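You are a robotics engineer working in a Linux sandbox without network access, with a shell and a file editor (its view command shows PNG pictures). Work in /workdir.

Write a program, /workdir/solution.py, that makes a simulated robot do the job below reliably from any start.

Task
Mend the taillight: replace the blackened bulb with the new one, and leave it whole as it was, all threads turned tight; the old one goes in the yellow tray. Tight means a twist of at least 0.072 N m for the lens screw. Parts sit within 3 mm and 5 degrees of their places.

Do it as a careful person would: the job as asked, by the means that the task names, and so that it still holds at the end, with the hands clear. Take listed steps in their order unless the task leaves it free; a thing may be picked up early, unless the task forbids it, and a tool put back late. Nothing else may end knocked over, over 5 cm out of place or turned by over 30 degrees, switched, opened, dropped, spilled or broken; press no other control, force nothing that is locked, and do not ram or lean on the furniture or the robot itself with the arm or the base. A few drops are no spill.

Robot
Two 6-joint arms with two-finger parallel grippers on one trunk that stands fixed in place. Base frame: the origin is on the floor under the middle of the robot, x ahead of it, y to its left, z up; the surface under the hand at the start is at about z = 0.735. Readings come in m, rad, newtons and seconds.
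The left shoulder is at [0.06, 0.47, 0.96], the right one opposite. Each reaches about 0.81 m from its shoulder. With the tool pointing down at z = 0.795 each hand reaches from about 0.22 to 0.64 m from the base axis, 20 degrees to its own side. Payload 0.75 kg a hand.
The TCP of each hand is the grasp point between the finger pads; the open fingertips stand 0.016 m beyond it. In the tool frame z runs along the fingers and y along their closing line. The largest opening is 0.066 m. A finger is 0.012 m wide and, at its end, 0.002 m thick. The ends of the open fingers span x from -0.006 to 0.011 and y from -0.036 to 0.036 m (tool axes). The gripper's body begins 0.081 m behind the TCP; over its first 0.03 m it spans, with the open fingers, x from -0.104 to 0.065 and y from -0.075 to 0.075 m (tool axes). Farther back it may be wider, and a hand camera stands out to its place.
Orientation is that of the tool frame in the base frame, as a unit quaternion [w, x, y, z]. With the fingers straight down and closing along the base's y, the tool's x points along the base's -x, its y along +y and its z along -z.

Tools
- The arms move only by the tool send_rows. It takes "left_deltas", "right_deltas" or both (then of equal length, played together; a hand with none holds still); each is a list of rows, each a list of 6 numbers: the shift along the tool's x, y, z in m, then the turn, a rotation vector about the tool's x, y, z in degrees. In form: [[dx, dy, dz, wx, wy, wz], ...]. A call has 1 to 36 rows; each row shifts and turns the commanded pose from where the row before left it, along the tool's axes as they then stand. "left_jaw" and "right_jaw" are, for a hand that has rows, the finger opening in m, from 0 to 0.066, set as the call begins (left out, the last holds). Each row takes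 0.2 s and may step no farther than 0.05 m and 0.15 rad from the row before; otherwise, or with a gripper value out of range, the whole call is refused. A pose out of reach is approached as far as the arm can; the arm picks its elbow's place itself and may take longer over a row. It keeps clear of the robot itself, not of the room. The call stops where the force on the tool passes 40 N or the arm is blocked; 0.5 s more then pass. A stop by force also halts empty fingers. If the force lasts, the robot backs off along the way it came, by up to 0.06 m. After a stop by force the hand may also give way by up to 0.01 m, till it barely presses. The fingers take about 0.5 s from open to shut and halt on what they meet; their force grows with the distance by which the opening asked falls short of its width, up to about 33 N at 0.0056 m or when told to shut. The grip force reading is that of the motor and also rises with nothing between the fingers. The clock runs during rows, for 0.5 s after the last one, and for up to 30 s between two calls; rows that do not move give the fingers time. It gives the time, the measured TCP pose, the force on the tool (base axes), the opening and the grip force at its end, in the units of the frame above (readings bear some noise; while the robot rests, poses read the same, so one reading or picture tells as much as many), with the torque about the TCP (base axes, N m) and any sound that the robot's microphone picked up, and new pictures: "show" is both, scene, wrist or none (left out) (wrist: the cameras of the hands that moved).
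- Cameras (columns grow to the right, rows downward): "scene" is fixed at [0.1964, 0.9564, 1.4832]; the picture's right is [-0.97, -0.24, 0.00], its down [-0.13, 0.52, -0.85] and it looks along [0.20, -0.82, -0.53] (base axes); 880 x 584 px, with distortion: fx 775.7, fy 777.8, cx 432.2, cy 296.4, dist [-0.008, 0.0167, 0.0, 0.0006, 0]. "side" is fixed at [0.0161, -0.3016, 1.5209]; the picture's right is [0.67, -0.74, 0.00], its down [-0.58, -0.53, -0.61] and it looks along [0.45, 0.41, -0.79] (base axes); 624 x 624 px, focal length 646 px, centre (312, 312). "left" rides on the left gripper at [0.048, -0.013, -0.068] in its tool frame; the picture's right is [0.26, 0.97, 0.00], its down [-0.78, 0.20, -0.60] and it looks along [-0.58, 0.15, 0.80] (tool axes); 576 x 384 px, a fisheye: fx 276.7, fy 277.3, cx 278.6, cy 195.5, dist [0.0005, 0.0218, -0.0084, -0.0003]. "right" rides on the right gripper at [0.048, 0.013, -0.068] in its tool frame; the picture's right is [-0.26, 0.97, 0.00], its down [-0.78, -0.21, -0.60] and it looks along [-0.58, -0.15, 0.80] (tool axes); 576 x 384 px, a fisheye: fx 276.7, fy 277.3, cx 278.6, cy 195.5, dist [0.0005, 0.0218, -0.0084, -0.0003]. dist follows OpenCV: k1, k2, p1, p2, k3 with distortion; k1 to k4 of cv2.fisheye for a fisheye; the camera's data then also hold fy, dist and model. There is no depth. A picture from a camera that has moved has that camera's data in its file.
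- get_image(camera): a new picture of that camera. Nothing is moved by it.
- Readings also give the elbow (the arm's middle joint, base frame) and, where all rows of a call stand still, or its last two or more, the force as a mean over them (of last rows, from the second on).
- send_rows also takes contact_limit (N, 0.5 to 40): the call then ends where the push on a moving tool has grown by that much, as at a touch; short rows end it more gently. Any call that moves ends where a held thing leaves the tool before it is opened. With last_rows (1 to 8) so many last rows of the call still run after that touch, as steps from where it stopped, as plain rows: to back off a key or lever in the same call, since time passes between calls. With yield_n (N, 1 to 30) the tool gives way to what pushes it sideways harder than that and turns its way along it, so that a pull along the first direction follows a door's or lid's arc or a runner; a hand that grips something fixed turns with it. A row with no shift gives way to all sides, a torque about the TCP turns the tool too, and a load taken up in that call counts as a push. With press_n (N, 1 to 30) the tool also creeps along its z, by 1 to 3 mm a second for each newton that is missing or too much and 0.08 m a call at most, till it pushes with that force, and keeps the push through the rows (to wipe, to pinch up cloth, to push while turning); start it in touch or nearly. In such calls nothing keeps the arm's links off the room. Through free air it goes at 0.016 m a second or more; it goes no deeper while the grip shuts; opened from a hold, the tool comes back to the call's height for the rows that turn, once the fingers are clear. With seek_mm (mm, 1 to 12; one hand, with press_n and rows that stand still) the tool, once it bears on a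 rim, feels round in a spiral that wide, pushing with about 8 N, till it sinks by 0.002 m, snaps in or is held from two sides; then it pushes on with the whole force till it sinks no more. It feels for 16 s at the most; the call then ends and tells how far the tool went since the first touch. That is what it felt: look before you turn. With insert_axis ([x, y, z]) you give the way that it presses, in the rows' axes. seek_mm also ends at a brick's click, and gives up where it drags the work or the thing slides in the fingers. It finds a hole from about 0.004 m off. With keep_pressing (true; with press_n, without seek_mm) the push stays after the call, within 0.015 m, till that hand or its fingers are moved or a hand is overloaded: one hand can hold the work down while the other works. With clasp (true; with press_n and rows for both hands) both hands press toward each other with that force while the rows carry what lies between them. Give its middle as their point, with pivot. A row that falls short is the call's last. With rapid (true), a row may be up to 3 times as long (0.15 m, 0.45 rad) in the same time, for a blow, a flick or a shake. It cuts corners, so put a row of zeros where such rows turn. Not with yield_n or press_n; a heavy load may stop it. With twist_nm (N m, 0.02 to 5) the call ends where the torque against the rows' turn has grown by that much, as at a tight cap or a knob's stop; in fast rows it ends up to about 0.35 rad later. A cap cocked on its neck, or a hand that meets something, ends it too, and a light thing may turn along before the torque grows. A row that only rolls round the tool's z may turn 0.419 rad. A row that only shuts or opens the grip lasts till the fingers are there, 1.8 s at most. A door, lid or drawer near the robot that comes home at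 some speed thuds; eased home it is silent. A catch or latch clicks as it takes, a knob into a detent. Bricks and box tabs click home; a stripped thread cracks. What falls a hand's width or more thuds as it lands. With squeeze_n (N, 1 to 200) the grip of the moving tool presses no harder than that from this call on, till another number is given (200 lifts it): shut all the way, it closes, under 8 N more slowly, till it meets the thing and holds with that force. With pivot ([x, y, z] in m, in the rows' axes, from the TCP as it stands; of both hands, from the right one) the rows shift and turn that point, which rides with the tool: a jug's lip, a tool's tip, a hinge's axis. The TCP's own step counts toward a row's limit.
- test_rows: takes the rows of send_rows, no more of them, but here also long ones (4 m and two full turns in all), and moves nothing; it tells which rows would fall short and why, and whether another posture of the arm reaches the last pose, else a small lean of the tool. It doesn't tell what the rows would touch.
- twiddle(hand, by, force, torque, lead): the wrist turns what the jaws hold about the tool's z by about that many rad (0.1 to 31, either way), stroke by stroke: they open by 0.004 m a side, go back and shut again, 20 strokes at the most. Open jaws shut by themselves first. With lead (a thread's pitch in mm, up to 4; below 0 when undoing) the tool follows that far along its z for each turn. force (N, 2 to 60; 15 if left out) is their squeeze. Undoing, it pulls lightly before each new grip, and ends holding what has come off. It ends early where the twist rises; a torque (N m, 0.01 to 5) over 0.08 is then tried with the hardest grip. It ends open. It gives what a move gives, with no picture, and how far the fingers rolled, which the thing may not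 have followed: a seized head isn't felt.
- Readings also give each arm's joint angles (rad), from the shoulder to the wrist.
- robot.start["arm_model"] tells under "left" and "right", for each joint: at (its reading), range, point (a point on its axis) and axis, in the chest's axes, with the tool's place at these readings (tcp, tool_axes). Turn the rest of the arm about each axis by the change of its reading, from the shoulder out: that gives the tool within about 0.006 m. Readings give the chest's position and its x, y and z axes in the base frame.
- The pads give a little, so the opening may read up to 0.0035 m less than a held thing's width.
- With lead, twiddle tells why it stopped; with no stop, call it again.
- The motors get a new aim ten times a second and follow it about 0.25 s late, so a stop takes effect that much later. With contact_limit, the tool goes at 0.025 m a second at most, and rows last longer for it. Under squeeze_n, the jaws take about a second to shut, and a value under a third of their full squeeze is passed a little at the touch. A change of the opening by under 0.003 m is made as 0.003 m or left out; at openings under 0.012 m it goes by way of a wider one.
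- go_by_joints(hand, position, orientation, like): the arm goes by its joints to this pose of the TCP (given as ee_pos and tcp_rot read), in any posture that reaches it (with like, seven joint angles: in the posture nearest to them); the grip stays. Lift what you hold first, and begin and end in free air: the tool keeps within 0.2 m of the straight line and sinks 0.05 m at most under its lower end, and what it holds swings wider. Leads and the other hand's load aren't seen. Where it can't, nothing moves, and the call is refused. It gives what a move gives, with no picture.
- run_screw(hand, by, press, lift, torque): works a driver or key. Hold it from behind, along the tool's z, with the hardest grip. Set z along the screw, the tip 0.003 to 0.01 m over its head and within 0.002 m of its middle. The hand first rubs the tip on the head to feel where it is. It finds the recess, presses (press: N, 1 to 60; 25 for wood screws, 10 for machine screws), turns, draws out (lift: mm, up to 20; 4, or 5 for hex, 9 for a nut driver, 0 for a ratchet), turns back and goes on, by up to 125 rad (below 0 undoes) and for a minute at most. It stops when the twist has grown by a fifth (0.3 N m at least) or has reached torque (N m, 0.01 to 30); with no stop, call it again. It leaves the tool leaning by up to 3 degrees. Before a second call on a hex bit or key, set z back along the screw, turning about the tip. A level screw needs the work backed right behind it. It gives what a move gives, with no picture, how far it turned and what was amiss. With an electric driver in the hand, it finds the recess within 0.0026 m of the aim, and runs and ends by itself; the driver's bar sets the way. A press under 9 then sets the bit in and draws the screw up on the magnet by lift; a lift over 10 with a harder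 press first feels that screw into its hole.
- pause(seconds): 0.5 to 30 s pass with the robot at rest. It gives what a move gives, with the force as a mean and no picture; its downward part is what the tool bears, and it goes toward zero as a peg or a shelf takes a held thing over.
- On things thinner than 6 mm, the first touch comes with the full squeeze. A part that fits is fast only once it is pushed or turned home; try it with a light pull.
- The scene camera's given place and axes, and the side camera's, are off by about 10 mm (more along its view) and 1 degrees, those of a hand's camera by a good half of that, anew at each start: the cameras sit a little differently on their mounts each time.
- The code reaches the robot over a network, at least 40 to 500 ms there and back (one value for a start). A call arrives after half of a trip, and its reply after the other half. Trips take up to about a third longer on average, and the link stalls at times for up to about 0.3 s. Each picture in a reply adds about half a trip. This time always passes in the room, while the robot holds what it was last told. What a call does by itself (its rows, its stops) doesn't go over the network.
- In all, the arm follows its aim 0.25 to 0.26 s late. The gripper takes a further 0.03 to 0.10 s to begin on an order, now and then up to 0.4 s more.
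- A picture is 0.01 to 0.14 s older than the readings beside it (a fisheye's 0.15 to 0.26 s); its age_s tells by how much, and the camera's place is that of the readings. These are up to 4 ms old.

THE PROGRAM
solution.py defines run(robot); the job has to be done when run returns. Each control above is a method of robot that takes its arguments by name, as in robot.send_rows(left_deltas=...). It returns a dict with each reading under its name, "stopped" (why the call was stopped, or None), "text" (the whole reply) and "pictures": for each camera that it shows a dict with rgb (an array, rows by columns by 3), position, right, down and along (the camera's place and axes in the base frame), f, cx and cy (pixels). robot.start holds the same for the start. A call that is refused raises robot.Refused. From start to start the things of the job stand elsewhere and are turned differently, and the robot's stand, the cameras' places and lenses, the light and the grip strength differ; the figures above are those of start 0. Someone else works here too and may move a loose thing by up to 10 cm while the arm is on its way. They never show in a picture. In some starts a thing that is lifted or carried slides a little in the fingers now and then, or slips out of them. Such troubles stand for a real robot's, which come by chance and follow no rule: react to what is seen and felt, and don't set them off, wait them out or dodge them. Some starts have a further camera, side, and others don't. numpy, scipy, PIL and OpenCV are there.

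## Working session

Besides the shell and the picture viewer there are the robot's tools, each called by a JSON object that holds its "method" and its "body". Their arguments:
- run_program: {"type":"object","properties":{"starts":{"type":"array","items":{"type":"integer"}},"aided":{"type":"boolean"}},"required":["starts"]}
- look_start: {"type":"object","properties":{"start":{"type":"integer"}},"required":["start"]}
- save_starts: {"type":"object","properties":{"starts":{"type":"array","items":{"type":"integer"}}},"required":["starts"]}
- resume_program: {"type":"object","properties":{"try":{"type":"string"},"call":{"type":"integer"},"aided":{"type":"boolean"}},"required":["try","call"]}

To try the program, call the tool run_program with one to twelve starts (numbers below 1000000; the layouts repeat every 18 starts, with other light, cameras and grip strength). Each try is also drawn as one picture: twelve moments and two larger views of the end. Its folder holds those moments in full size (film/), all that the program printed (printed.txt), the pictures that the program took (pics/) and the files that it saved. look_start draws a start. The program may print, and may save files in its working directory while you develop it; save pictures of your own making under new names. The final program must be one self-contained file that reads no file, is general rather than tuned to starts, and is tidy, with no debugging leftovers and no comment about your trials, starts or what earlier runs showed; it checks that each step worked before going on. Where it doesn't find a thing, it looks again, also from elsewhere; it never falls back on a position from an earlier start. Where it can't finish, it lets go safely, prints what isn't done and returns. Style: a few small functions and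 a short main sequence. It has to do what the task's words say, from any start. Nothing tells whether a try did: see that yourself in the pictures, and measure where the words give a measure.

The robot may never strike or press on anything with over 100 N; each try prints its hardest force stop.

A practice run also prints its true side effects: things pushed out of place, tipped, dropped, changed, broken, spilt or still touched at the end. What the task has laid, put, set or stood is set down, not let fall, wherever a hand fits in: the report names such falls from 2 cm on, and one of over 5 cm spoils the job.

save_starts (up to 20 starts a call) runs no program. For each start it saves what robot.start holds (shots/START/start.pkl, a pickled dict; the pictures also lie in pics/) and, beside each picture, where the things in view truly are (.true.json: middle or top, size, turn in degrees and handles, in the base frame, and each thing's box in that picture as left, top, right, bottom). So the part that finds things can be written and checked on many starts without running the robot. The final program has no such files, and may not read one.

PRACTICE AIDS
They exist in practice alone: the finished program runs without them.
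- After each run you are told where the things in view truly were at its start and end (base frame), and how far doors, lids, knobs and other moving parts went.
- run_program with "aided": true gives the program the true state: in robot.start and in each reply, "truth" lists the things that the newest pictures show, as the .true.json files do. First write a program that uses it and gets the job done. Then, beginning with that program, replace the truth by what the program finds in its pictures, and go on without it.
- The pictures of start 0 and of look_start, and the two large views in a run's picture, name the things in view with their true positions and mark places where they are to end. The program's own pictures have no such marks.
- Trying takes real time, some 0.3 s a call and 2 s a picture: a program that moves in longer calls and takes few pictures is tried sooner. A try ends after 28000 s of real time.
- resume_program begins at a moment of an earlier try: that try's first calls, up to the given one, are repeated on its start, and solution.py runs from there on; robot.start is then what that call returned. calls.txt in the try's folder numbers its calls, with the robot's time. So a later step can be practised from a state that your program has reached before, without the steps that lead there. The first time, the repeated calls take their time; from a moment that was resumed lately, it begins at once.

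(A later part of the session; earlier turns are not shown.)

```bash
cd /workdir/dev; sed -n 1,420p steps.py
```

```text
# ---------------------------------------------------------------- looking round

HALF = frame(turn=np.pi * Z)
TRIES = 3
SAFE = 0.88                                                      # height of the TCP for travelling
NEAREST = 0.285                                                  # least x at which both hands have room to work
BENCH = [[0.42, -0.05], [0.32, 0.15], [0.38, -0.22], [0.33, 0.33]]     # places to look at for what is lost
STANCES = [(0.14, 0, 0.1, 0), (0.09, 0, 0.1, 1.5), (0.1, 0, 0.1, 2.7), (0.09, 0, 0.1, -1.5),     # distance, veer, tilt, roll
           (0.13, -0.6, 0.5, 0), (0.12, 0.6, 0.5, 0), (0.12, 0.5, 0.85, 2), (0.13, 0, 0.65, 0)]


def retried(step):
    """Make a step let go after a trouble and begin again with a new look."""
    def attempts(bench, *arguments):
        for _ in range(TRIES):
            try:
                log("==", step.__name__, max(arm.reading["clock"] for arm in bench.arms))
                return step(bench, *arguments)
            except Trouble as trouble:
                print(f"{step.__name__}: {trouble}")
                for arm in bench.arms:
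                    let_go(arm)
        raise Trouble(f"{step.__name__} failed {TRIES} times")
    return attempts


def lift_clear(arm, height=SAFE):
    if arm.pose()[2, 3] < height - 0.01:
        arm.rise(height - arm.pose()[2, 3] + 0.005)


def park(arm):
    rest = down([0.22, 0.38 * arm.side, 1.0], -0.5 * arm.side)
    if norm(arm.pose() - rest) > 0.3:
        lift_clear(arm)
        arm.travel(rest)


def look_at(arm, point, distance, veer=0.0, tilt=0.1, roll=0.0):
    """A view of a point from the arm's own side, tilted as far as its reach needs; None if there is no such pose."""
    heading = bearing(point - arm.shoulder) - arm.side * veer
    for more in np.arange(0, 0.7, 0.1):
        target = down(point, heading, tilt + more) @ frame(turn=roll * Z) @ frame([0.3 * distance - 0.023, 0, -distance])
        if arm.margin(target) > 0.05:
            lift_clear(arm, min(SAFE, target[2, 3]))
            arm.travel(target)
            return arm.look()


def vantages(arm, points, distance=0.22):
    """Views of these places on the bench, then the same from other sides."""
    for veer, roll in ((0, 0), (0.5, 0.6), (-0.3, -1.2)):
        for point in points:
            view = look_at(arm, np.r_[point[:2], BOARD], distance, veer, roll=roll)
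            if view is not None:
                yield view


def find_lens(arm, guess):
    """The rough pose of the lens, on the body or off it."""
    arm.grip(0.066)
    for view in vantages(arm, [guess, *BENCH]):
        rays = see_screws(view, view.tool[:, 3], 0.25)
        if rays is not None:
            lens = lens_between(view, rays)
            if abs(lens[2, 3] - TOP) < 0.05:
                return lens
    raise Trouble("the lens is not to be seen")


def solve_offsets(arm, mount, lens, sights):
    """The joint offsets and the lens's pose that explain the sights of its screws, and each sight's error."""
    def placed(values):
        return frame([*values[6:8], TOP], values[8] * Z)

    def errors(values):
        heads = apply(placed(values), np.outer(SCREWS, X) + HEAD * Z)
        return np.array([np.cross(apply(inv(arm.chain(joints + values[:6]) @ mount), heads), rays)
                         for joints, rays in sights])

    values, spread = np.r_[np.zeros(6), lens[:2, 3], bearing(lens[:, 0])], np.array([0.002, 0.01, 0.01, 0.05, 0.05, 0.05])
    for loss in ("soft_l1", "cauchy"):
        values = least_squares(lambda v: np.r_[errors(v).ravel() / 0.0006, v[:6] / spread], values, loss=loss, x_scale=0.01).x
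    return values[:6], placed(values), norm(errors(values), axis=-1).max(1)


def sight_screws(arm, middle, *stance):
    """A view of the lens and the rays to its screws, with a second try that has it lower in the picture; or None."""
    point = middle
    for _ in range(2):
        view = look_at(arm, point, *stance)
        if view is None:
            return None
        rays, point = see_screws(view, middle, 0.09), middle + 0.025 * view.tool[:3, 0]
        if rays is not None:
            return view, rays


def calibrate(arm, guess):
    """Find how the camera sits and what the joint readings lack, from views of the closed taillight. Gives its pose."""
    for _ in range(2):
        lens, views, sights = find_lens(arm, guess), [], []
        for view, rays in filter(None, (sight_screws(arm, np.r_[lens[:2, 3], TOP], *stance) for stance in STANCES)):
            order = 1 if lens_between(view, rays)[:, 0] @ lens[:, 0] > 0 else -1
            sights.append((view.joints, rays[::order] @ view.camera[:3, :3]))
            views.append(view)
            if len(views) < 6:
                arm.grip(0.025)
                views.append(arm.look())
                arm.grip(0.066)
        if len(sights) >= 5:
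            mount, share = fit_mount(MOUNTS[arm.name], views)
            offsets, lens, errors = solve_offsets(arm, mount, lens, sights)
            log("calibrate", arm.name, share, (mount - MOUNTS[arm.name])[:3, 3] * 1e3, np.degrees(offsets), errors * 1e3, lens[:2, 3], np.degrees(bearing(lens[:, 0])))
            if share > 0.5 and np.sum(errors < 0.002) >= max(5, len(sights) - 1):
                arm.mount, arm.offsets = mount, offsets
                return lens
    raise Trouble(f"the {arm.name} arm's pictures do not agree")


def align(arms, lenses):
    """Turn each arm's frame about its waist until both see the taillight in the same place. Gives that pose."""
    def turned(angles):
        return [frame(arm.shoulder, angle * Z) @ frame(-arm.shoulder) @ lens for arm, angle, lens in zip(arms, angles, lenses)]

    angles = least_squares(lambda a: np.r_[np.subtract(*turned(a))[:2, 3] / 0.002, a / 0.03], [0, 0], loss="cauchy").x
    for arm, angle in zip(arms, angles):
        arm.offsets[0] += angle
    log("align", np.degrees(angles))
    return turned(angles)[1]


def close_views(arm, point, distance=0.08, rolls=(-0.9, 0.9)):
    """Views of a point from close by, with the camera on several sides of it."""
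    arm.grip(0.066)
    views = [look_at(arm, point, distance, roll=roll) for roll in rolls]
    if None in views:
        raise Trouble(f"the {arm.name} arm cannot look at {point.round(3)}")
    return views


def level(pose, height=None):
    return frame([*pose[:2, 3], height or pose[2, 3]], bearing(pose[:, 0]) * Z)


def facing(pose, like):
    """The pose, or its half turn if that points more like another."""
    return pose if pose[:, 0] @ like[:, 0] > 0 else pose @ HALF


def across(pose):
    """The pose with its x axis to the robot's right."""
    return facing(pose, frame(turn=-np.pi / 2 * Z))


def measure_lens(arm, guess):
    """The exact pose of the lens, turned as near as may be to the guess."""
    for attempt in range(4):
        lens = find_lens(arm, guess[:, 3]) if attempt else level(guess)
        views = close_views(arm, lens[:3, 3])
        lens, share = fit(views, LENS, search(views[0], LENS, lens, 0.012, 0.07), rise=0.006)
        log("lens", arm.name, share, lens[:3, 3], np.degrees(bearing(lens[:, 0])), np.degrees(lens[:2, 2]))
        if share > 0.6:
            return facing(lens, guess)
    raise Trouble("the lens cannot be made out")


def measure_body(arm, guess):
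    """The exact pose of the open taillight, turned as near as may be to the guess, and the views that gave it."""
    places_near = [guess[:2, 3] + shift for shift in ([0, 0], [0, 0.08], [0, -0.08])]
    for body in chain([guess], (pose for view in vantages(arm, places_near) for pose in see_bodies(view))):
        if norm((body - guess)[:2, 3]) < 0.15:
            with suppress(Trouble):
                views = close_views(arm, body[:3, 3] - 0.02 * Z)
                fits = [fit(views, BODY, search(views[0], BODY, body @ turn, 0.012, 0.07)) for turn in (np.eye(4), HALF)]
                body, share = max(fits, key=lambda found: found[1])
                log("body", arm.name, share, body[:3, 3], np.degrees(bearing(body[:, 0])), np.degrees(body[:2, 2]))
                if share > 0.5:
                    return facing(level(body, TOP), guess), views
    raise Trouble("the taillight's body cannot be made out")


def survey(arm, points):
    arm.grip(0.066)
    return bare_ground(list(islice(vantages(arm, points), len(points) + 2)))


def under(pose, half_x, half_y):
    """Map of a rectangle about a pose."""
    return (np.abs(apply(inv(pose), MAP)[..., :2]) < [half_x, half_y]).all(-1)


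def places(near, height, *needs):
    """Level poses for which each (map, half length, half width) has room; the roomiest and nearest come first."""
    points, yaws, room = MAP[::6, ::6].reshape(-1, 3), np.array([0, 0.2, -0.2, 0.4, -0.4]), 0.015
    for bare, half_x, half_y in needs:
        depth = (distance_transform_edt(bare) - distance_transform_edt(~bare)) * PITCH
        area = grid(np.linspace(-half_x, half_x, 15), np.linspace(-half_y, half_y, 7), [0])
        cells = [(points[:, None] + apply(frame(turn=(yaw - np.pi / 2) * Z), area) - MAP[0, 0]) / PITCH for yaw in yaws]
        room = np.minimum(room, nearest(depth, np.array(cells)[..., :2]).min(-1))
    worth = room - 0.05 * norm(points[:, :2] - near[:2], axis=1) - 0.01 * np.abs(yaws)[:, None]
    for turn, k in zip(*np.unravel_index(np.argsort(-worth, axis=None), worth.shape)):
        if room[turn, k] > -0.015:
            yield frame(points[k] + height * Z, (yaws[turn] - np.pi / 2) * Z)


def first(choices, lack):
    for choice in choices:
        return choice
    raise Trouble(lack)


@retried
def get_ready(bench):
    """Calibrate both arms, note the taillight's place and choose a bare one where both hands can work on it."""
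    left, right = arms = bench.arms
    lenses = []
    for arm in arms:
        lenses.append(calibrate(alone(bench, arm), lenses[0][:2, 3] if lenses else [0.4, 0]))
    bench.light = align(arms, lenses)
    board, table = np.logical_or(survey(right, [[0.33, -0.12], [0.33, 0.0]]),
                                 survey(alone(bench, left), [[0.33, 0.08], [0.3, 0.25], [0.44, 0.14]]))
    board |= under(bench.light, 0.085, 0.055)
    spots = places([0.33, 0.03], TOP, (board, 0.07, 0.045), (binary_closing(board | table, iterations=7), 0.135, 0.02))
    bench.spot = first((spot for spot in spots if spot[0, 3] > NEAREST and right.margin(spot @ HOLD, spot @ PIN) > 0.1
                        and left.margin(spot @ PULL, spot @ down(0.06 * Z), spot @ down(0.06 * Z, np.pi)) > 0.1),
                       "there is no room to work in")
    log("spot", bench.spot[:2, 3], np.degrees(bearing(bench.spot[:, 0])))


# ---------------------------------------------------------------- taking and putting

def alone(bench, worker):
    """Park the other arm, and give this one."""
    for arm in bench.arms:
        if arm is not worker:
            park(arm)
    return worker


def hover(arm, target, height=0.05):
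    lift_clear(arm, min(SAFE, target[2, 3] + height))
    arm.travel(frame(height * Z) @ target)


def take(arm, width, squeeze):
    gap = arm.grip(0, squeeze, 3)
    log("take", arm.name, gap)
    if abs(gap - width) > 0.004:
        raise Trouble(f"the {arm.name} hand has not got hold")


def release(arm):
    """Ease off, open the fingers if they are shut, and lift them clear."""
    if arm.pose()[2, 3] < SAFE:
        arm.go(arm.angles() + arm.sag, 0.03)
        if arm.shut:
            arm.grip(min(arm.gap() + 0.016, 0.066), rows=2)
        arm.rise(0.06)


def set_down(arm, target, force=4):
    arm.reach(frame(0.006 * Z) @ target, 0.001, 0.002, 5)
    arm.move(target)
    arm.press(force)
    log("set", (arm.pose() - target)[:3, 3] * 1e3, arm.gap())
    release(arm)


def let_go(arm):
    """After a trouble: lower what the hand still holds until it stands, and release it."""
    with suppress(Trouble):
        arm.go(arm.aim)
    with suppress(Trouble):
        while arm.shut and arm.gap() > 0.015 and arm.meant()[2, 3] > max(TABLE, arm.pose()[2, 3] - 0.008):
            arm.rise(-0.006)
    with suppress(Trouble):
        release(arm)


# ---------------------------------------------------------------- the lens

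HEIGHT = 0.043     # of the lens
WIDTH = 0.0555     # gap of the fingers on the lens
LEAN = 0.96        # tilt of the hands where both work on the taillight
OVER = TOP + 0.06  # height of the TCP at which a held lens clears the body
RIM = down([0.02, 0, -0.0345], np.pi, LEAN) @ frame([-0.0086, 0, -TIP])     # the right fingers just over the body's rim
LIFT = down([-0.008, 0, -0.004], 0, 0.87)                                   # the left hand on the lens beside them


def lens_grasp(arm, *lenses):
    """The least tilted hold across the lens, in its frame, that the arm reaches at all these poses; or None."""
    for tilt, heading in product(np.arange(0, 0.9, 0.1), [0, np.pi]):
        grasp = down(-0.004 * Z, heading, tilt)
        if arm.margin(*[frame(rise * Z) @ lens @ grasp for lens in lenses for rise in (0, 0.07)]) > 0.1:
            return grasp


def take_lens(arm, lens, grasp, squeeze=15):
    """Grip the lens after a last look at it. Gives how it lies in the tool frame."""
    if grasp is None:
        raise Trouble("the lens is out of reach")
    hover(arm, lens @ grasp, 0.07)
    arm.reach(frame(0.04 * Z) @ lens @ grasp, 0.003, 0.004)
    view = arm.look()
    seen, share = fit([view], LENS, search(view, LENS, lens, 0.008, 0.07))
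    log("pre", arm.name, share, (seen - lens)[:3, 3] * 1e3, np.degrees(bearing(seen[:, 0]) - bearing(lens[:, 0])))
    if share < 0.45:
        raise Trouble("the lens is not where it was")
    lens = level(seen)
    arm.reach(frame(0.022 * Z) @ lens @ grasp)
    arm.reach(lens @ grasp)
    take(arm, WIDTH, squeeze)
    held = inv(arm.pose()) @ lens
    held[1, 3] = 0
    return held


def held_lens(arm, held):
    """How the lens lies in the tool frame now; it may have slid in the fingers."""
    view = arm.look()
    guesses = [view.tool @ held @ frame(-sunk * Z, tip * Y) for sunk, tip in product((0, 0.005, 0.01, 0.015), (0, -0.1, 0.1))]
    lens, share = max((fit([view], LENS, search(view, LENS, guess, 0.004, 0.035), 0.05) for guess in guesses),
                      key=lambda found: found[1])
    log("in hand", share, (inv(view.tool) @ lens - held)[:3, 3] * 1e3, np.degrees(rotvec(inv(view.tool @ held) @ lens)))
    if share < 0.65:
        raise Trouble("the lens has slipped in the fingers")
    return inv(view.tool) @ lens


def pass_over(arm, target, height):
    """Take what the hand holds over to a pose, with the TCP at this height."""
    arm.rise(height - arm.meant()[2, 3])
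    arm.move(frame((height - target[2, 3]) * Z) @ target)


@retried
def carry(bench, goal):
    """Carry the closed taillight by its lens to a goal."""
    for _ in range(3):
        grasps = [(arm, lens_grasp(arm, bench.light, goal)) for arm in bench.arms]
        able = sorted([(grasp[2, 2], k) for k, (_, grasp) in enumerate(grasps) if grasp is not None])
        arm = alone(bench, bench.arms[first(able, "the taillight is out of reach")[1]])
        lens = bench.light = level(measure_lens(arm, bench.light))
        if norm((lens - goal)[:2, 3]) < 0.008 and lens[:, 0] @ goal[:, 0] > np.cos(0.06):
            return
        held = take_lens(arm, lens, lens_grasp(arm, lens, goal))
        bench.home = lens if bench.home is None else bench.home
        try:
            pass_over(arm, goal @ inv(held), OVER - 0.008)
            set_down(arm, goal @ inv(held))
        finally:
            bench.light = level(arm.pose() @ held, TOP)
    raise Trouble("the taillight does not stay where it is put")


def lift_lens(bench, lens):
    """Lift the lens with the left hand; if the body comes along, the right fingers hold it back by its rim. Gives how
    the lens lies in the tool frame, or None if it stays on."""
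    left, right = bench.arms
    held = take_lens(alone(bench, right), lens, RIM, 8)
    lens = level(right.pose() @ held, TOP)
    bench.light = facing(lens, bench.light)
    right.grip(WIDTH + 0.006)
    held, heights = take_lens(left, lens, LIFT, 25), np.array([arm.pose()[2, 3] for arm in bench.arms])
    hovering, start = right.aim, left.meant()
    lift_truth(bench, "pinned")
    for force, height in ((0, 0.02), (8, 0.03), (16, 0.045)):
        right.go(right.loaded(force, hovering), 0.04)
        left.sway(left.checked(frame(height * Z) @ start) + left.sag, 25)
        risen = [arm.pose()[2, 3] for arm in bench.arms] - heights
        lift_truth(bench, force, risen * 1e3)
        if risen[0] - max(risen[1], 0) > 0.016 + 0.002 * (force > 0):
            left.rise(OVER - left.meant()[2, 3])
            lift_truth(bench, "up")
            return held
    let_go(left)
    release(right)


@retried
def take_off_lens(bench):
    """Stand the lens, with its loose screws in it, on a bare place. Tells whether the body has stayed behind."""
    left, right = bench.arms
    _, table = survey(alone(bench, left), [[0.3, 0.33], [0.3, 0.2]])
    rests = places([0.3, 0.28], TABLE + HEIGHT, (table & ~under(bench.light, 0.17, 0.08), 0.07, 0.04))
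    rest = first((rest for rest in rests if left.margin(rest @ LIFT, frame(0.07 * Z) @ rest @ LIFT) > 0.1),
                 "there is no room for the lens")
    lens = across(measure_lens(left, bench.lens))
    if norm((lens - bench.light)[:2, 3]) < 0.11 and abs(lens[2, 3] - TOP) < 0.005:
        held = lift_lens(bench, level(lens))
        if held is None:
            return False
    else:
        held = take_lens(left, level(lens), lens_grasp(left, rest, lens))
    try:
        pass_over(left, rest @ inv(held), OVER)
        release(right)
        set_down(left, rest @ inv(held))
    finally:
        bench.lens = level(left.pose() @ held, TABLE + HEIGHT)
    bench.lens = measure_lens(left, bench.lens)
    return bench.lens[2, 3] < TABLE + HEIGHT + 0.0035


@retried
def put_on_lens(bench):
    """Set the lens on the body with its screws in their posts."""
    left = alone(bench, bench.arms[0])
    if norm((bench.lens - bench.light)[:2, 3]) < 0.1:
        take_off_lens(bench)
    bench.light, _ = measure_body(left, bench.light)
    body, lens = across(bench.light), across(measure_lens(left, bench.lens))
    held = take_lens(left, lens, lens_grasp(left, lens, body))
    try:
        pass_over(left, body @ inv(held), OVER)
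        held = held_lens(left, held)
        left.reach(frame(0.02 * Z) @ body @ inv(held), 0.0008, 0.002, 6)
```

```bash
cd /workdir/dev; sed -n 420,812p steps.py
```

```text
        left.reach(frame(0.02 * Z) @ body @ inv(held), 0.0008, 0.002, 6)
        set_down(left, body @ inv(held), 6)
    finally:
        bench.lens = level(left.pose() @ held, TOP)
    bench.lens = measure_lens(left, bench.lens)
    if abs(bench.lens[2, 3] + 0.001 - TOP) > 0.0022 or bench.lens[2, 2] < np.cos(0.06):
        raise Trouble("the lens does not sit on the body")
    bench.light = facing(level(bench.lens, TOP), bench.light)


# ---------------------------------------------------------------- the screws

HOLD = down([0.047, 0, -0.01], np.pi, 0.87)     # the right hand on the lens, while the left works at its other end
WOUND = -2.85                                   # the left wrist's angle at one end of a stroke
LEAD = 0.0008                                   # a screw's advance in one turn
FREE = 0.005                                    # how far a screw has risen when its thread lets go
TIGHT = 0.072                                   # N m


def hold_lens(bench):
    """Press the taillight down by the right end of its lens. Gives about where the left screw's head is, and the
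    left wrist's angles at which a stroke on it begins and ends."""
    left, right = bench.arms
    bench.light = level(measure_lens(alone(bench, right), bench.light), TOP)
    held = take_lens(right, across(bench.light), HOLD, 20)
    right.press(6)
    screw = level(right.pose() @ held, TOP) @ frame(SCREWS[0] * X)
    return screw[:3, 3], (WOUND, left.joints(screw @ down(TIP * Z))[5] - 0.8)


def upright(arm, point, wrist):
    """The tool pointing down at a point, with the wrist at this angle."""
    target = down(point, bearing(point - arm.shoulder))
    return target @ frame(turn=(wrist - arm.joints(target)[5]) * Z)


def find_head(arm, guess, wrists):
    """Hover over a screw and find its head from three sides. Gives it, and how far it stands above its seat."""
    point = np.r_[guess[:2], TOP + HEAD + 0.002]
    arm.grip(0.04)
    hover(arm, upright(arm, point + 0.035 * Z, wrists[1]), 0.015)
    arm.reach(upright(arm, point + 0.035 * Z, wrists[1]), 0.003, 0.003)
    views = []
    for wrist in np.linspace(wrists[1], wrists[0], 3):
        arm.roll_to(wrist)
        views.append(arm.look())
    rays, contrasts = zip(*[disc(view, redness(view.rgb), point, 0.0043, 0.012) for view in views])
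    head, miss = crossing(views, rays)
    log("head", (head - point + 0.002 * Z) * 1e3, miss * 1e3, np.array(contrasts), screw_truth(arm))
    if miss > 0.001 or min(contrasts) < 0.1:
        raise Trouble("a screw's head cannot be made out")
    return head, head[2] - TOP - HEAD


def strokes(arm, head, start, end, limits, rate=0.41, inward=0.0013):
    """Turn a screw with the fingertips, one stroke for each torque limit (or None). Yields whether the stroke met its
    limit, and ends early where the head gets out of the fingers."""
    target = upright(arm, np.r_[head[:2], TOP + TIP], start) @ frame(-inward * X)
    arm.roll_to(start, jaw=0.018)
    arm.reach(frame(0.004 * Z) @ target, 0.001, 0.002, 6)
    roll = np.outer(np.linspace(0, end - start, int(abs(end - start) / rate) + 2), np.eye(6)[5])
    lifted, pressed, eased = (arm.loaded(force, arm.joints(target) + arm.sag) for force in (-3.5, 8, 2))
    with suppress(Trouble):
        arm.send([pressed] * 2)
        for limit in limits:
            arm.send([pressed] * 2 + [eased], 0, squeeze_n=200)
            if 0.005 < arm.gap() < 0.01:
                with suppress(Trouble):
                    arm.send([*(eased + roll[1:])], **({"twist_nm": limit} if limit else {}))
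            log_stroke(arm, limit, rate, eased)
            if not 0.005 < arm.gap() < 0.01:
                return
            yield "torque" in str(arm.reading["stopped"])
            back = np.r_[lifted[:5], arm.aim[5]]
            arm.send([*arm.towards(back), back, back, *np.linspace(back, lifted, int(abs(back - lifted)[5] / 0.41) + 2)[1:],
                      pressed, pressed], 0.018)


def strokes_for(height, wrists):
    """How many whole strokes move a screw by this height."""
    return int(height / LEAD * 2 * np.pi / (wrists[1] - wrists[0]))


@retried
def undo_screw(bench):
    """Turn the left screw out of its post; it stays in the lens."""
    (left, right), (head, wrists), spent = bench.arms, hold_lens(bench), 0
    for _ in range(6):
        head, risen = find_head(left, head, wrists)
        if spent >= 1 and risen > FREE / 2:
            lift_clear(left)
            return release(right)
        count = strokes_for(max(FREE + 0.0005 - max(risen, 0), LEAD / 2), wrists) + 1
        made = len(list(strokes(left, head, *wrists[::-1], [None] * count)))
        spent = 1 if made == count else spent + 0.5 * (risen > 0.6 * FREE)     # at the top it may turn no farther
        release(left)
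    raise Trouble("a lens screw does not come loose")


@retried
def tighten_screw(bench):
    """Run the left screw in, then turn it slowly until it has three times withstood the twist that counts as tight."""
    (left, right), (head, wrists), withstood = bench.arms, hold_lens(bench), 0
    for _ in range(10):
        head, risen = find_head(left, head, wrists)
        if risen > 0.001:
            any(strokes(left, head, *wrists, [None] * (strokes_for(min(risen, FREE), wrists) - 1) + [TIGHT] * 9))
        else:
            stops = filter(None, strokes(left, head, WOUND, WOUND + 1, [None, TIGHT] * 5, 0.1, 0.003))
            withstood += len(list(islice(stops, 3 - withstood)))
        release(left)
        if withstood == 3:
            lift_clear(left)
            return release(right)
    raise Trouble("a lens screw does not get tight")


# ---------------------------------------------------------------- the bulbs
# A bulb's frame has its origin in the middle of the glass and z towards the stub.

SEAT = down(-0.014 * Z)                         # a seated bulb, in the taillight's frame
PINCH = np.array([0.002, 0, 0.006])             # the middle of a held bulb's glass, in the tool frame
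PULL = down(SEAT[:3, 3], 0, LEAN) @ frame(-PINCH)                            # the left hand on the old bulb
PIN = down([0.008, 0, -0.0382], np.pi, LEAN) @ frame([-0.0086, 0, -TIP])     # the right fingertips on the body beside it
ALOFT = 0.83                                    # height at which a held bulb clears all else


def socket_is_empty(arm, bench):
    """Measure the open taillight, and tell whether the socket's dark hole shows."""
    bench.light, views = measure_body(alone(bench, arm), bench.light)
    contrasts = [disc(view, brightness(view.rgb), apply(bench.light, MOUTH * Z), 0.006, 0.003)[1] for view in views]
    log("socket", np.array(contrasts))
    return np.mean(contrasts) > 0.42


def approach(arm, target, opening):
    """Come to a pose from behind and above."""
    arm.grip(opening)
    hover(arm, target @ frame(-0.03 * Z), 0.05)
    arm.reach(frame(0.02 * Z) @ target @ frame(-0.01 * Z))
    arm.reach(target)


def pull_bulb(bench):
    """Pull the old bulb out with the left hand while the right one pins the body. Gives its pose in the tool frame."""
    left, right = bench.arms
    approach(right, across(measure_body(alone(bench, right), bench.light)[0]) @ PIN, 0.05)
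    pinned = right.aim
    right.press(8)
    approach(left, across(bench.light) @ PULL, 0.034)
    take(left, 2 * GLASS, 200)
    rest, bulb, held = left.aim, bench.light @ SEAT, inv(left.pose()) @ bench.light @ SEAT
    for force in range(8, 37, 4):
        if right.read("ft_force")[2] < 28:
            right.go(right.loaded(force + 4, pinned), 0.04)
        left.go(left.loaded(-force, rest), 0.04)
        log("pull", force, (apply(left.pose(), held[:3, 3]) - bulb[:3, 3]) * 1e3, left.read("ft_force"), left.gap(), right.read("ft_force"))
        if apply(left.pose(), held[:3, 3])[2] > bulb[2, 3] + 0.016:
            left.rise(ALOFT - left.meant()[2, 3])
            release(right)
            return held
    raise Trouble("the old bulb does not come out")


def find_tray(arm, guess):
    arm.grip(0.066)
    for view in vantages(arm, [guess, [0.4, 0.05], [0.35, 0.3], [0.4, -0.1]]):
        seen = see_tray(view)
        if seen is not None and seen[1]:
            return seen[0]
    raise Trouble("the tray is not to be seen")


def lies_in_tray(arm, tray):
    views = close_views(arm, tray, 0.11, rolls=(0, 1.5))
    contrasts = [disc(view, brightness(view.rgb), tray + GLASS * Z, GLASS, 0.045)[1] for view in views]
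    log("in tray", np.array(contrasts))
    return max(contrasts) > 0.4


def laying(arm, held, point):
    """The least tilted pose of the tool in which the held bulb rests on a point."""
    for tilt in np.arange(0, 0.9, 0.1):
        tool = down(point, bearing(point - arm.shoulder), tilt)
        bulb = tool @ held
        tool = frame(point + max(GLASS, 0.005 - STUB * bulb[2, 2]) * Z - bulb[:3, 3]) @ tool
        if arm.margin(tool, frame(0.06 * Z) @ tool) > 0.1:
            return tool
    raise Trouble(f"the {arm.name} arm cannot reach {point.round(3)}")


def measure_bulb(arm, glass, shade):
    """The exact pose of a bulb that lies at about this place; or None."""
    views = close_views(arm, glass, rolls=(-1.5, 0.3, 2.1))
    rays, contrasts = zip(*[disc(view, -shade(view.rgb), glass, GLASS, 0.012) for view in views])
    glass, miss = crossing(views, rays)
    stub, share = stub_direction(views, glass)
    log("bulb", glass, miss * 1e3, np.array(contrasts), stub, share)
    if miss < 0.002 and share > 0.5:
        return frame(glass) @ swing(Z, stub)


def find_bulb(arm, shade, points):
    """The pose of the new or the old bulb, looked for at these places."""
    arm.grip(0.066)
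    for view in vantages(arm, points, 0.2):
        glass = see_glass(view, shade)
        with suppress(Trouble):
            bulb = None if glass is None else measure_bulb(arm, glass, shade)
            if bulb is not None:
                return bulb
    raise Trouble("the bulb is not to be seen")


def seating(arm, body, held):
    """The tool's pose in which the held bulb is in the socket."""
    tool = across(body) @ down(0 * Z, np.pi * (arm.side < 0), LEAN)
    tool = swing((tool @ held)[:3, 2], -Z) @ tool
    return frame((body @ SEAT - tool @ held)[:3, 3]) @ tool


def bulb_grasps(arm, bulb):
    """The poses, best first, in which the arm can take a lying bulb so that it later points down from a leaning hand."""
    for veer, lean in product((0, 0.25, -0.25, 0.5, -0.5), (0.9, 1.0, 0.75, 1.07)):
        tilt = np.arccos(-bulb[2, 2]) - lean
        grasp = down(bulb[:3, 3], bearing(bulb[:, 2]) + veer, tilt) @ HALF @ frame(-PINCH)
        if tilt < 0.75 and arm.margin(grasp, frame(0.06 * Z) @ grasp) > 0.05:
            yield grasp


def take_bulb(arm, bulb, grasp):
    """Pinch a lying bulb by its glass. Gives its pose in the tool frame."""
    arm.grip(0.034)
    hover(arm, grasp, 0.06)
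    arm.reach(frame(0.014 * Z) @ grasp, 0.001, 0.002, 5)
    arm.move(grasp)
    arm.press(3)
    log("down", (arm.pose() - grasp)[:3, 3] * 1e3)
    take(arm, 2 * GLASS, 200)
    held = inv(arm.pose()) @ bulb
    held[1, 3] = 0
    return held


def lay_in_tray(arm, held, tray):
    """Carry a held bulb to the tray, following it if it has been moved, and lay it in. Gives where the tray is."""
    for _ in range(3):
        pass_over(arm, laying(arm, held, tray), ALOFT)
        seen = see_tray(arm.look())
        log("tray", tray, seen)
        if seen is None or norm(seen[0] - tray) < (0.015 if seen[1] else 0.035):
            break
        tray = seen[0]
    set_down(arm, laying(arm, held, STRAY(tray)), 2)
    return tray


@retried
def discard_bulb(bench):
    """Take the old bulb out, or up from where it has got to, and lay it in the tray."""
    left = alone(bench, bench.arms[0])
    tray = find_tray(left, [0.38, 0.17])
    if not socket_is_empty(left, bench):
        held = pull_bulb(bench)
    elif lies_in_tray(left, tray):
        return
    else:
        bulb = find_bulb(left, sootiness, [tray - 0.1 * X, bench.light[:, 3], *BENCH])
        held = take_bulb(left, bulb, first(bulb_grasps(left, bulb), "the old bulb is out of reach"))
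    if not lies_in_tray(left, lay_in_tray(alone(bench, left), held, tray)):
        raise Trouble("the old bulb is not in the tray")


def aim_bulb(arm, bench, held):
    """Hover with a held bulb over the socket and look at both again. Gives the bulb's pose in the tool frame."""
    arm.reach(frame(0.032 * Z) @ seating(arm, bench.light, held), 0.003, 0.003)
    view = arm.look()
    body, share = fit([view], BODY, search(view, BODY, bench.light, 0.008, 0.035), 0.004, 0.002)
    log("refit", share, (body - bench.light)[:2, 3] * 1e3)
    if share > 0.45:
        bench.light = level(body, TOP)
    return inv(view.tool) @ held_bulb(view, view.tool @ held)


def feel_in(arm, target):
    """Lower a held bulb on to the socket so that its stub finds the hole. Tells whether it has sunk in."""
    arm.reach(frame(0.011 * Z) @ target, 0.0007, 0.002, 6)
    arm.sway(arm.loaded(2, arm.joints(target) + arm.sag), 30)
    log("feel", (arm.pose() - target)[:3, 3] * 1e3, arm.read("ft_force"))
    return arm.pose()[2, 3] < target[2, 3] + 0.005


def push_home(arm, most):
    """Press down ever harder, until the bulb is heard to snap in or the force has passed so many newtons."""
    rest = arm.angles() + arm.sag
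    for force in range(8, 40, 3):
        if "snap" in arm.heard or arm.read("ft_force")[2] > most:
            break
        arm.go(arm.loaded(force, rest), 0.04)
        log("push", force, arm.read("ft_force"), arm.pose()[:3, 3] * 1e3)
    release(arm)


@retried
def fit_bulb(bench):
    """Fetch the new bulb and push it into the socket."""
    right = bench.arms[1]
    if socket_is_empty(right, bench):
        bulb = find_bulb(right, whiteness, [[0.42, -0.18], [0.42, -0.05], [0.33, -0.3], [0.33, 0.05]])
        grasp = first((grasp for grasp in bulb_grasps(right, bulb)
                       if right.margin(seating(right, bench.light, inv(grasp) @ bulb)) > 0.05), "the new bulb is out of reach")
        held = take_bulb(right, bulb, grasp)
        pass_over(right, seating(right, bench.light, held), ALOFT)
        for shift in (0, -0.002, 0.002, -0.004, 0.004):
            held = aim_bulb(right, bench, held)
            bulb_truth(right, "aimed", held, bench)
            inward = 0.001 * unit((right.shoulder - bench.light[:3, 3]) * [1, 1, 0])
            if feel_in(right, frame(inward + shift * bench.light[:3, 0]) @ seating(right, bench.light, held)):
                break
        else:
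            pass_over(right, grasp, ALOFT)
            set_down(right, grasp, 2)
            raise Trouble("the new bulb does not go in")
        push_home(right, PINCH_PUSH())
        bulb_truth(right, "let go", held, bench)
        if socket_is_empty(right, bench):
            raise Trouble("the new bulb is not in the socket")


@retried
def press_bulb(bench):
    """Unless the new bulb has been heard to snap in, press on its top with the shut fingers."""
    if not any("snap" in arm.heard for arm in bench.arms):
        left = alone(bench, bench.arms[0])
        top = apply(measure_body(left, bench.light)[0] @ SEAT, -GLASS * Z)
        target = down(top, bearing(top - left.shoulder)) @ frame([-0.0037, 0, -TIP])
        left.grip(0)
        hover(left, target, 0.04)
        left.reach(frame(0.006 * Z) @ target, 0.001)
        left.move(target)
        log("top", (left.pose() - target)[:3, 3] * 1e3)
        push_home(left, 33)
        if "snap" not in left.heard:
            raise Trouble("the new bulb does not snap in")


# ---------------------------------------------------------------- the job

def open_light(bench):
    """Undo the screws, each in its turn at the left end, until the lens comes off alone."""
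    for turn in range(4):
        carry(bench, bench.spot @ HALF if turn % 2 else bench.spot)
        undo_screw(bench)
        if turn:
            bench.lens = bench.light
            if take_off_lens(bench):
                return
            bench.light = facing(level(bench.lens, TOP), bench.light)
    raise Trouble("the lens does not come off")


def tighten_screws(bench):
    """Tighten both screws, each in its turn at the left end."""
    tighten_screw(bench)
    carry(bench, facing(bench.spot, bench.light @ HALF))
    tighten_screw(bench)


def put_back(bench):
    carry(bench, bench.home)


JOB = [("find the taillight", get_ready),
       ("take the lens off", open_light),
       ("put the old bulb in the tray", discard_bulb),
       ("put the new bulb in", fit_bulb),
       ("press it home", press_bulb),
       ("put the lens on", put_on_lens),
       ("tighten the screws", tighten_screws),
       ("set the taillight back in its place", put_back)]


def run(robot):
    bench = SimpleNamespace(arms=[Arm(robot, "left"), Arm(robot, "right")], home=None)
    for number, (_, step) in enumerate(JOB):
        try:
            step(bench)
        except Trouble as trouble:
            print(f"Stopped: {trouble}. Not done:", "; ".join(name for name, _ in JOB[number:]))
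            break
    for arm in bench.arms:
        with suppress(Trouble):
            park(arm)
```

```bash
cd /workdir/dev; cat dbg.py; cat fin.sh; cat mk.sh; cat mock.py; nproc; free -g
```

```text
import pickle, sys
np.set_printoptions(precision=4,suppress=True,linewidth=200)
LOG=[]; _look=Arm.look; STATES={}; B=[]; CALLS=[0]
def look(self):
    v=_look(self); p=dict(self.reading['pictures'][self.name]); p['rgb']=cv2.imencode('.png',p['rgb'])[1]
    f=sys._getframe(1); tags=[]
    while f: tags.append(f.f_code.co_name); f=f.f_back
    LOG.append(dict(h=self.name,p=p,q=v.joints,tool=v.tool,mount=self.mount,offsets=self.offsets.copy(),truth=self.reading.get('truth'),t=self.reading['clock'],gap=v.gap,tag=tags[:7],light=getattr(B[0],'light',None))); return v
Arm.look=look
def log(*a): print(*[np.round(x,4) if isinstance(x,(float,np.floating)) else x for x in a])
def state(): return dict(arms={x.name:{k:(v.copy() if hasattr(v,'copy') else v) for k,v in x.__dict__.items() if k not in('robot','reading')} for x in B[0].arms},bench={k:v for k,v in B[0].__dict__.items() if k!='arms'})
def _rec(f):
    def g(self,*a,**k):
        try: return f(self,*a,**k)
        finally: STATES[self.reading['clock']]=state()
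    return g
Arm.send=_rec(Arm.send); Arm.travel=_rec(Arm.travel)
def save(): pickle.dump(dict(log=LOG,states=STATES,**state()),open('log.pkl','wb'))
def begin(robot,run=None):
    bench=SimpleNamespace(arms=[Arm(robot,'left'),Arm(robot,'right')],home=None)
    if run:
        S=pickle.load(open(f'/workdir/runs/{run}/log.pkl','rb'))['states']; t=robot.start['clock']; k=min(S,key=lambda k:abs(k-t)); print('resumed',t,k)
        for a in bench.arms: a.__dict__.update(S[k]['arms'][a.name])
        bench.__dict__.update(S[k]['bench'])
    return bench
def things(a,*names):
    d={}
    if 'truth' not in a.reading: return ''
    for c in(a.name,):
        for t in a.robot.get_image(camera=c).get('truth') or []:
            if 'centre' in t and any(n in t['name'] for n in names): d[t['name'],tuple(t['centre'])]=(t['name'][:12],t['centre'],t.get('yaw'),t.get('tilt'))
    return list(d.values())
def st(a,tag=''):
    print(tag,a.name[0],'t',a.reading['clock'],a.pose()[:3,3],'F',a.read('ft_force'),'gap',a.read('finger_gap'),[l for l in a.reading['text'].split('\n') if not l.startswith(('left','right','chest','clock'))] or '')
VERBOSE=False
def truth(a): return (a.robot.get_image(camera=a.name).get('truth') or []) if 'truth' in a.robot.start else []
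def screw_truth(a,t=None):
    t=t or a.reading.get('truth') or []; p=a.pose()[:2,3]
    s=[x for x in t if x['name']=='lens screw' and norm(np.array(x['centre'][:2])-p)<0.05]; l=[x for x in t if 'red tail' in x['name']]
    return (s[0]['centre'][2],int((s[0]['yaw']-l[0]['yaw']+180)%360-180)) if s and l else ''
def log_stroke(a,limit,rate,eased):
    print(('!' if not 0.005<a.gap()<0.01 else ('S%.0f:'%np.degrees(a.aim[5]-eased[5]) if 'torque' in a.reading['stopped'] else 'F') if a.reading['stopped'] else 't' if limit else '.')+(str(screw_truth(a,truth(a))[1:]).strip('(,)')+' ' if rate<0.2 else ''),end='')
def bulb_truth(a,tag,held,bench):
    t={x['name']:x for x in truth(a)}; b,o=t.get('new bulb'),t.get('taillight body'); e=(a.pose()@held-bench.light@SEAT)[:3,3]
    print(' ',tag,a.reading['clock'],'est',(e*1e3).round(1),'F',a.read('ft_force'),a.gap(),b and (b['centre'],b['yaw'],b['tilt']),o and (o['centre'],o['yaw']))
def side_look(left,bench):
    for heading in(-0.45,-0.7):
        try: left.travel(down(apply(bench.light,-0.02*Z),heading,0.85)@frame([0.015,0,-0.1])); left.look(); return
        except Trouble as e: print(e)
_call=Arm.call
def call(self,*a,**k):
    try: return _call(self,*a,**k)
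    finally:
        for l in self.reading['text'].split('\n'):
            if any(w in l.lower() for w in('sound','heard','click','crack','thud','microph')): print('[',self.reading['clock'],l[:90],']')
Arm.call=call

def lift_truth(bench,*tag):
    L,R=bench.arms; t=truth(R)+truth(L); o=sorted({(x['name'][-4:],*[round(c*1e3) for c in x['centre']],x['tilt']) for x in t if any(n in x['name'] for n in('lens','body'))})
    print(' ',*tag,'FL',L.read('ft_force'),'FR',R.read('ft_force'),'zR %.1f'%(R.pose()[2,3]*1e3),R.gap(),o)
def experiment(bench,held): pass
def PINCH_PUSH(): return 27

_SN=SimpleNamespace
def SimpleNamespace(**k): b=_SN(**k); B.append(b); return b
_run=run
def run(robot):
    try: _run(robot)
    finally: save()
def STRAY(t): return t
#!/bin/bash
# clean build -> /workdir/solution.py
cd /workdir/dev; cat core.py vision.py steps.py | grep -vE '^\s*(log|log_stroke|lift_truth|bulb_truth|experiment)\(|if VERBOSE' | sed 's/PINCH_PUSH()/27/; s/STRAY(tray)/tray/' > ../solution.py; python3 -m py_compile ../solution.py; python3 -m pyflakes ../solution.py 2>/dev/null; wc -l ../solution.py
#!/bin/bash
cd /workdir/dev; cat $(for f in "$@"; do echo $f.py; done) > ../solution.py; python3 -m py_compile ../solution.py
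import sys,pickle,types,io,contextlib,traceback
for f in('core','vision','steps'): exec(open(f'/workdir/dev/{f}.py').read())
from plan import things as TH
np.set_printoptions(precision=3,suppress=True,linewidth=200)
TRIES=1; VERBOSE=False
def log(*a): pass
def st(*a): pass
def things(*a): return ''
screw_truth=log_stroke=bulb_truth=side_look=lift_truth=experiment=things
def PINCH_PUSH(): return 21
def held_bulb(v,b): return b
W={}
def setq(a,q):
    r=dict(a.reading); j=np.zeros(7); j[JOINTS]=q*a.signs; r[a.name+'_joint angles']=j; r['clock']=W['t']; r['stopped']=W.pop('stop',None); a.reading=r
_send=Arm.send
def call(a,control,**k):
    rows=k.get(a.name+'_deltas')
    if 'twist_nm' in k: W['stop']='torque'
    if rows:
        for r in rows:
            roll=norm(r[:5])<1e-6
            assert norm(r[:3])<=0.05 and np.radians(norm(r[3:]))<=(0.419 if roll else 0.15),('row',r)
        W['t']+=0.2*len(rows)+0.75
    else: W['t']+=2.3
Arm.call=call
def send(a,path,jaw=None,**o):
    _send(a,path,jaw,**o); setq(a,a.aim-a.sag)
    if jaw is not None:
        fs=[f.name for f in traceback.extract_stack()]
        a.reading[a.name+'_finger_gap']=jaw or (0.008 if 'strokes' in fs else WIDTH if 'take_lens' in fs else 0.022)
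Arm.send=send
_travel=Arm.travel
def travel(a,t): _travel(a,t); setq(a,a.aim-a.sag)
Arm.travel=travel
def look(a): a.send([a.aim]*2); return types.SimpleNamespace(tool=a.pose(),rgb=np.ones((2,2,3)))
Arm.look=look
def P(t,z): return frame([*t['centre'][:2],z],np.radians(t['yaw'])*Z)
def calibrate(a,g):
    W['t']+=60; a.travel(down([0.3,0.1*a.side,0.9])); return P(T['red tail lens'],TOP)
def measure_lens(a,g): close_views(a,g[:3,3]); return level(g)
def measure_body(a,g): return g,close_views(a,g[:3,3]-0.02*Z)
def fit(v,s,p,*a,**k): return p,1
def survey(a,pts):
    list(islice(vantages(a,pts),len(pts)+2))
    board=under(P(T['taillight parts board'],0),0.275,0.135); table=~under(P(T['taillight parts board'],0),0.285,0.145)&(MAP[...,0]>0.2)&(MAP[...,0]<0.5)
    for n,t in T.items():
        if n in('yellow tray','orange cross screwdriver','new bulb'): board&=~under(P(t,0),t['size'][0]/2+0.012,t['size'][1]/2+0.012)
    b=P(T['taillight parts board'],0); board&=apply(inv(b),MAP)[...,0]<0.05
    return board,table
def disc(*a): return Z,1
def search(v,s,p,*a): return p
def see_tray(v): return None
def push_home(a,m):
    a.heard.append('snap'); release(a)
def socket_is_empty(a,b):
    measure_body(alone(b,a),b.light); W['e']=W.get('e',0)+1; return W['e']==2
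def crossing(v,r):
    W['n']=W.get('n',0)+1; p=sys._getframe(1).f_locals['point']; fs=[f.name for f in traceback.extract_stack()]
    return p+(-0.002+[0.004,0][(W['n']+('tighten_screw' in fs))%2])*Z,0
def find_tray(a,g): next(vantages(a,[[0.38,0.17]])); return np.r_[T['yellow tray']['centre'][:2],0.749]
STUBS={0:140,2:15,3:-145,5:15,7:-110,9:-90,11:-92,13:0,14:15,15:125,16:147,17:135,1:-20,6:-135}
def STRAY(t): return t
def find_bulb(a,*k):
    g=np.r_[T['new bulb']['centre'][:2],BOARD+GLASS]; close_views(a,g,rolls=(-1.5,0.3,2.1)); h=np.radians(STUBS.get(S,0))
    return frame(g)@swing(Z,np.array([np.cos(h)*.978,np.sin(h)*.978,-.208]))
def begin(robot): return SimpleNamespace(arms=[Arm(robot,'left'),Arm(robot,'right')],home=None)
def save(): pass
for S in map(int,sys.argv[1:]) if sys.argv[1:] else range(18):
    T=TH(S); W.clear(); W['t']=0
    rob=types.SimpleNamespace(start=pickle.load(open(f'/workdir/shots/{S}/start.pkl','rb')),send_rows=None,go_by_joints=None,Refused=KeyError)
    o=io.StringIO()
    try:
        with contextlib.redirect_stdout(o): run(rob)
    except Exception: traceback.print_exc()
    L=o.getvalue().split('\n'); print(S,round(W['t']),[l for l in L if l.startswith(('spot','Stopped')) or ': the' in l], T['new bulb']['yaw'],T['new bulb']['tilt'])
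    if sys.argv[1:]: print([l for l in L if l.startswith('==')])
2
               total        used        free      shared  buff/cache   available
Mem:               3           0           3           0           0           3
Swap:              0           0           0
```

```bash
cd /workdir/runs; for d in 04[7-9]_* 05*; do echo "$d $(stat -c %y $d/printed.txt | cut -c12-19) first_pic=$(ls -tr --time-style=+%H:%M:%S -l $d/pics 2>/dev/null| sed -n 2p | awk '{print $6}') last=$(tail -1 $d/calls.txt | cut -c1-80)"; done; df -h /workdir | tail -1
```

```text
047_start1 02:25:47 first_pic=00:00:00 last=360 673.3 s send_rows
047_start17 02:36:55 first_pic=00:00:00 last=544 1012.8 s send_rows
047_start6 02:41:34 first_pic=00:00:00 last=654 1310.0 s send_rows
047_start7 02:28:40 first_pic=00:00:00 last=385 693.1 s send_rows
048_start1 02:54:34 first_pic=00:00:00 last=159 266.3 s send_rows
048_start13 02:54:28 first_pic=00:00:00 last=155 261.6 s send_rows
048_start6 02:55:08 first_pic=00:00:00 last=157 294.7 s send_rows
048_start9 02:54:27 first_pic=00:00:00 last=158 251.9 s send_rows
049_start7 03:38:38 first_pic=00:00:00 last=604 1043.3 s send_rows
050_start100 04:12:09 first_pic=00:00:00 last=360 555.8 s send_rows
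050_start101 04:14:41 first_pic=00:00:00 last=407 577.4 s send_rows
050_start102 04:18:15 first_pic=00:00:00 last=358 610.8 s send_rows
050_start103 04:13:42 first_pic=00:00:00 last=364 500.2 s send_rows
050_start104 04:16:53 first_pic=00:00:00 last=367 557.0 s send_rows
050_start106 04:18:09 first_pic=00:00:00 last=360 570.9 s send_rows
050_start107 04:15:09 first_pic=00:00:00 last=370 564.2 s send_rows
050_start108 04:17:40 first_pic=00:00:00 last=372 568.9 s send_rows
051_start100 05:41:59 first_pic=00:00:00 last=939 1693.7 s go_by_joints
051_start103 05:48:19 first_pic=00:00:00 last=958 1683.2 s send_rows
051_start105 05:18:52 first_pic=00:00:00 last=714 1215.7 s send_rows
051_start108 05:42:39 first_pic=00:00:00 last=889 1695.3 s go_by_joints
051_start109 05:46:02 first_pic=00:00:00 last=1113 1784.3 s go_by_joints
052_start103 08:00:11 first_pic=00:00:00 last=890 1654.0 s send_rows
052_start105 07:59:50 first_pic=00:00:00 last=915 1603.5 s send_rows
052_start110 07:52:25 first_pic=00:00:00 last=665 1209.4 s send_rows
052_start115 08:02:40 first_pic=00:00:00 last=837 1759.0 s send_rows
053_start105 08:34:44 first_pic=00:00:00 last=503 848.4 s go_by_joints
053_start111 08:35:58 first_pic=00:00:00 last=474 896.6 s go_by_joints
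053_start112 08:21:40 first_pic=00:00:00 last=375 535.8 s go_by_joints
053_start113 08:57:43 first_pic=00:00:00 last=850 1529.2 s go_by_joints
054_start105 15:28:08 first_pic=00:00:00 last=865 1511.9 s go_by_joints
054_start111 15:04:47 first_pic=00:00:00 last=511 969.5 s go_by_joints
054_start112 15:06:09 first_pic=00:00:00 last=654 1101.1 s go_by_joints
054_start114 15:41:36 first_pic=00:00:00 last=946 1787.5 s go_by_joints
/dev/vda        252G  5.4G   76G   7% /
```

```bash
cd /workdir/runs; cat 054_start112/printed.txt | cut -c1-220 | tail -60
```

```text
set [ 0.918   1.2724 -0.8292] 0.055
lens left 0.8452 [0.3209 0.3165 0.7768] -90.0045 [0.326  0.2333]
== discard_bulb 669.6
body left 0.8006 [0.2955 0.0499 0.7942] 90.4022 [0.1443 0.3147]
socket [0.2168 0.1684]
body right 0.798 [0.2968 0.0507 0.7935] 90.2639 [0.3265 0.2773]
take left 0.0216
[ 726.2 heard: pop ]
pull 8 [ 2.667  -8.7958 13.689 ] [ 1.4  0.3 -5.4] 0.0216 [-1.7  1.4 19.5]
pull 12 [  3.0653 -14.9542  25.2973] [ 0.8 -0.3 -5.5] 0.0216 [-2.2 -0.3 29.7]
tray [0.4081 0.1369 0.749 ] (array([0.4108, 0.1332, 0.749 ]), np.True_)
set [0.965  0.03   1.4895] 0.0216
in tray [0.7393 0.7035]
== fit_bulb 775.5
body right 0.862 [0.2971 0.0494 0.793 ] 90.6249 [0.0481 0.1746]
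socket [0.9587 0.7398]
glass 0.6093
bulb [ 0.3659 -0.1585  0.755 ] 0.2574 [0.6514 0.6757 0.7985] [-0.6691 -0.7141 -0.206 ] 0.8586
down [0.0212 0.3668 1.1915]
take right 0.0217
refit 0.6286 [0.6195 0.0802]
held 0.8704 0.5 2.8648
  aimed 831.4 est [ 0.6 -0.1 29.8] F [ 2.   3.7 -3.5] 0.0217 ([0.299, 0.044, 0.804], -88.0, 1) ([0.304, 0.046, 0.767], 89.0)
feel [ 1.8458 -1.1942  0.7724] [-0.6 -1.7  2.3]
push 8 [ 0.3  1.9 12.8] [299.006   42.5095 785.5825]
push 11 [ 0.9  3.5 14.7] [299.0379  42.8056 786.151 ]
[ 848.6 heard: snap ]
push 14 [ 0.3  5.4 19.6] [298.3275  43.2024 785.8912]
  let go 854.7 est [ 0.6 -1.4 57. ] F [ 3.   3.3 -3. ] 0.0377 ([0.3, 0.043, 0.773], -90.0, 0) ([0.306, 0.043, 0.767], 89.0)
body right 0.8182 [0.2988 0.0464 0.7931] 90.0972 [0.1554 0.1179]
socket [-0.007  -0.0576]
== press_bulb 864.5
== put_on_lens 864.5
body left 0.7379 [0.2978 0.0458 0.7943] 90.2435 [0.158  0.1332]
lens left 0.7108 [0.3207 0.3164 0.7766] -89.9576 [-0.1121 -0.0023]
pre left 0.96 [0.5697 0.346  0.8205] 0.0826
take left 0.0553
in hand 1.0 [-0.3302  0.23   -0.3807] [-0.2035  0.0205  0.202 ]
set [ 0.1298 -1.1737  3.9097] 0.0554
lens left 0.5912 [0.2973 0.044  0.7979] -90.1695 [-5.1353 -0.1133]
lens left 0.8125 [0.2976 0.0436 0.7983] -90.4865 [-4.5382 -0.3174]
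put_on_lens: the lens does not sit on the body
== put_on_lens 941.3
== take_off_lens 941.3
lens left 0.5776 [0.2975 0.0433 0.7976] -90.4091 [-5.26    0.0103]
lens left 0.6855 [0.2972 0.0438 0.798 ] -90.5471 [-4.7858  0.0136]
pre right 0.6023 [2.797  0.6542 2.3862] -0.7368
take right 0.0563
pre left 0.8933 [-2.5622 -1.8667  3.6194] 1.0878
take left 0.0558
  pinned FL [0.  1.5 0.1] FR [-0.3 -1.6 -0.2] zR 781.6 0.0614 [('body', 304, 41, 767, 0), ('crew', 299, -5, 792, 0), ('crew', 303, 86, 792, 12), ('lens', 301, 40, 778, 5)]
  0 [12.8791  1.7607] FL [ 3.2 -5.1 -5.7] FR [-0.4 -0.2 -1. ] zR 783.4 0.0614 [('body', 302, 42, 767, 0), ('crew', 295, -5, 804, 4), ('crew', 299, 87, 805, 4), ('lens', 298, 41, 791, 4)]
  8 [ 22.4822 -10.2935] FL [ 3.2 -4.3 -4.1] FR [0.8 1.5 5.3] zR 771.3 0.0614 [('body', 301, 42, 767, 0), ('crew', 296, -4, 813, 5), ('crew', 300, 88, 814, 5), ('lens', 299, 42, 800, 5)]
  up FL [ 0.6 -0.2 -2.3] FR [0.8 1.5 5.3] zR 771.3 0.0614 [('body', 301, 42, 767, 0), ('crew', 297, -4, 848, 5), ('crew', 300, 88, 849, 5), ('lens', 300, 42, 835, 5)]
set [ 1.7722 -0.1371 -0.8552] 0.0553
lens left 0.8133 [0.3228 0.3155 0.7766] -88.8175 [-0.0224  0.059 ]
put_on_lens: the taillight's body cannot be made out
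== put_on_lens 1094.4
put_on_lens: the right arm refused: it found no way there; nothing moved
Stopped: put_on_lens failed 3 times. Not done: put the lens on; tighten the screws; set the taillight back in its place
```

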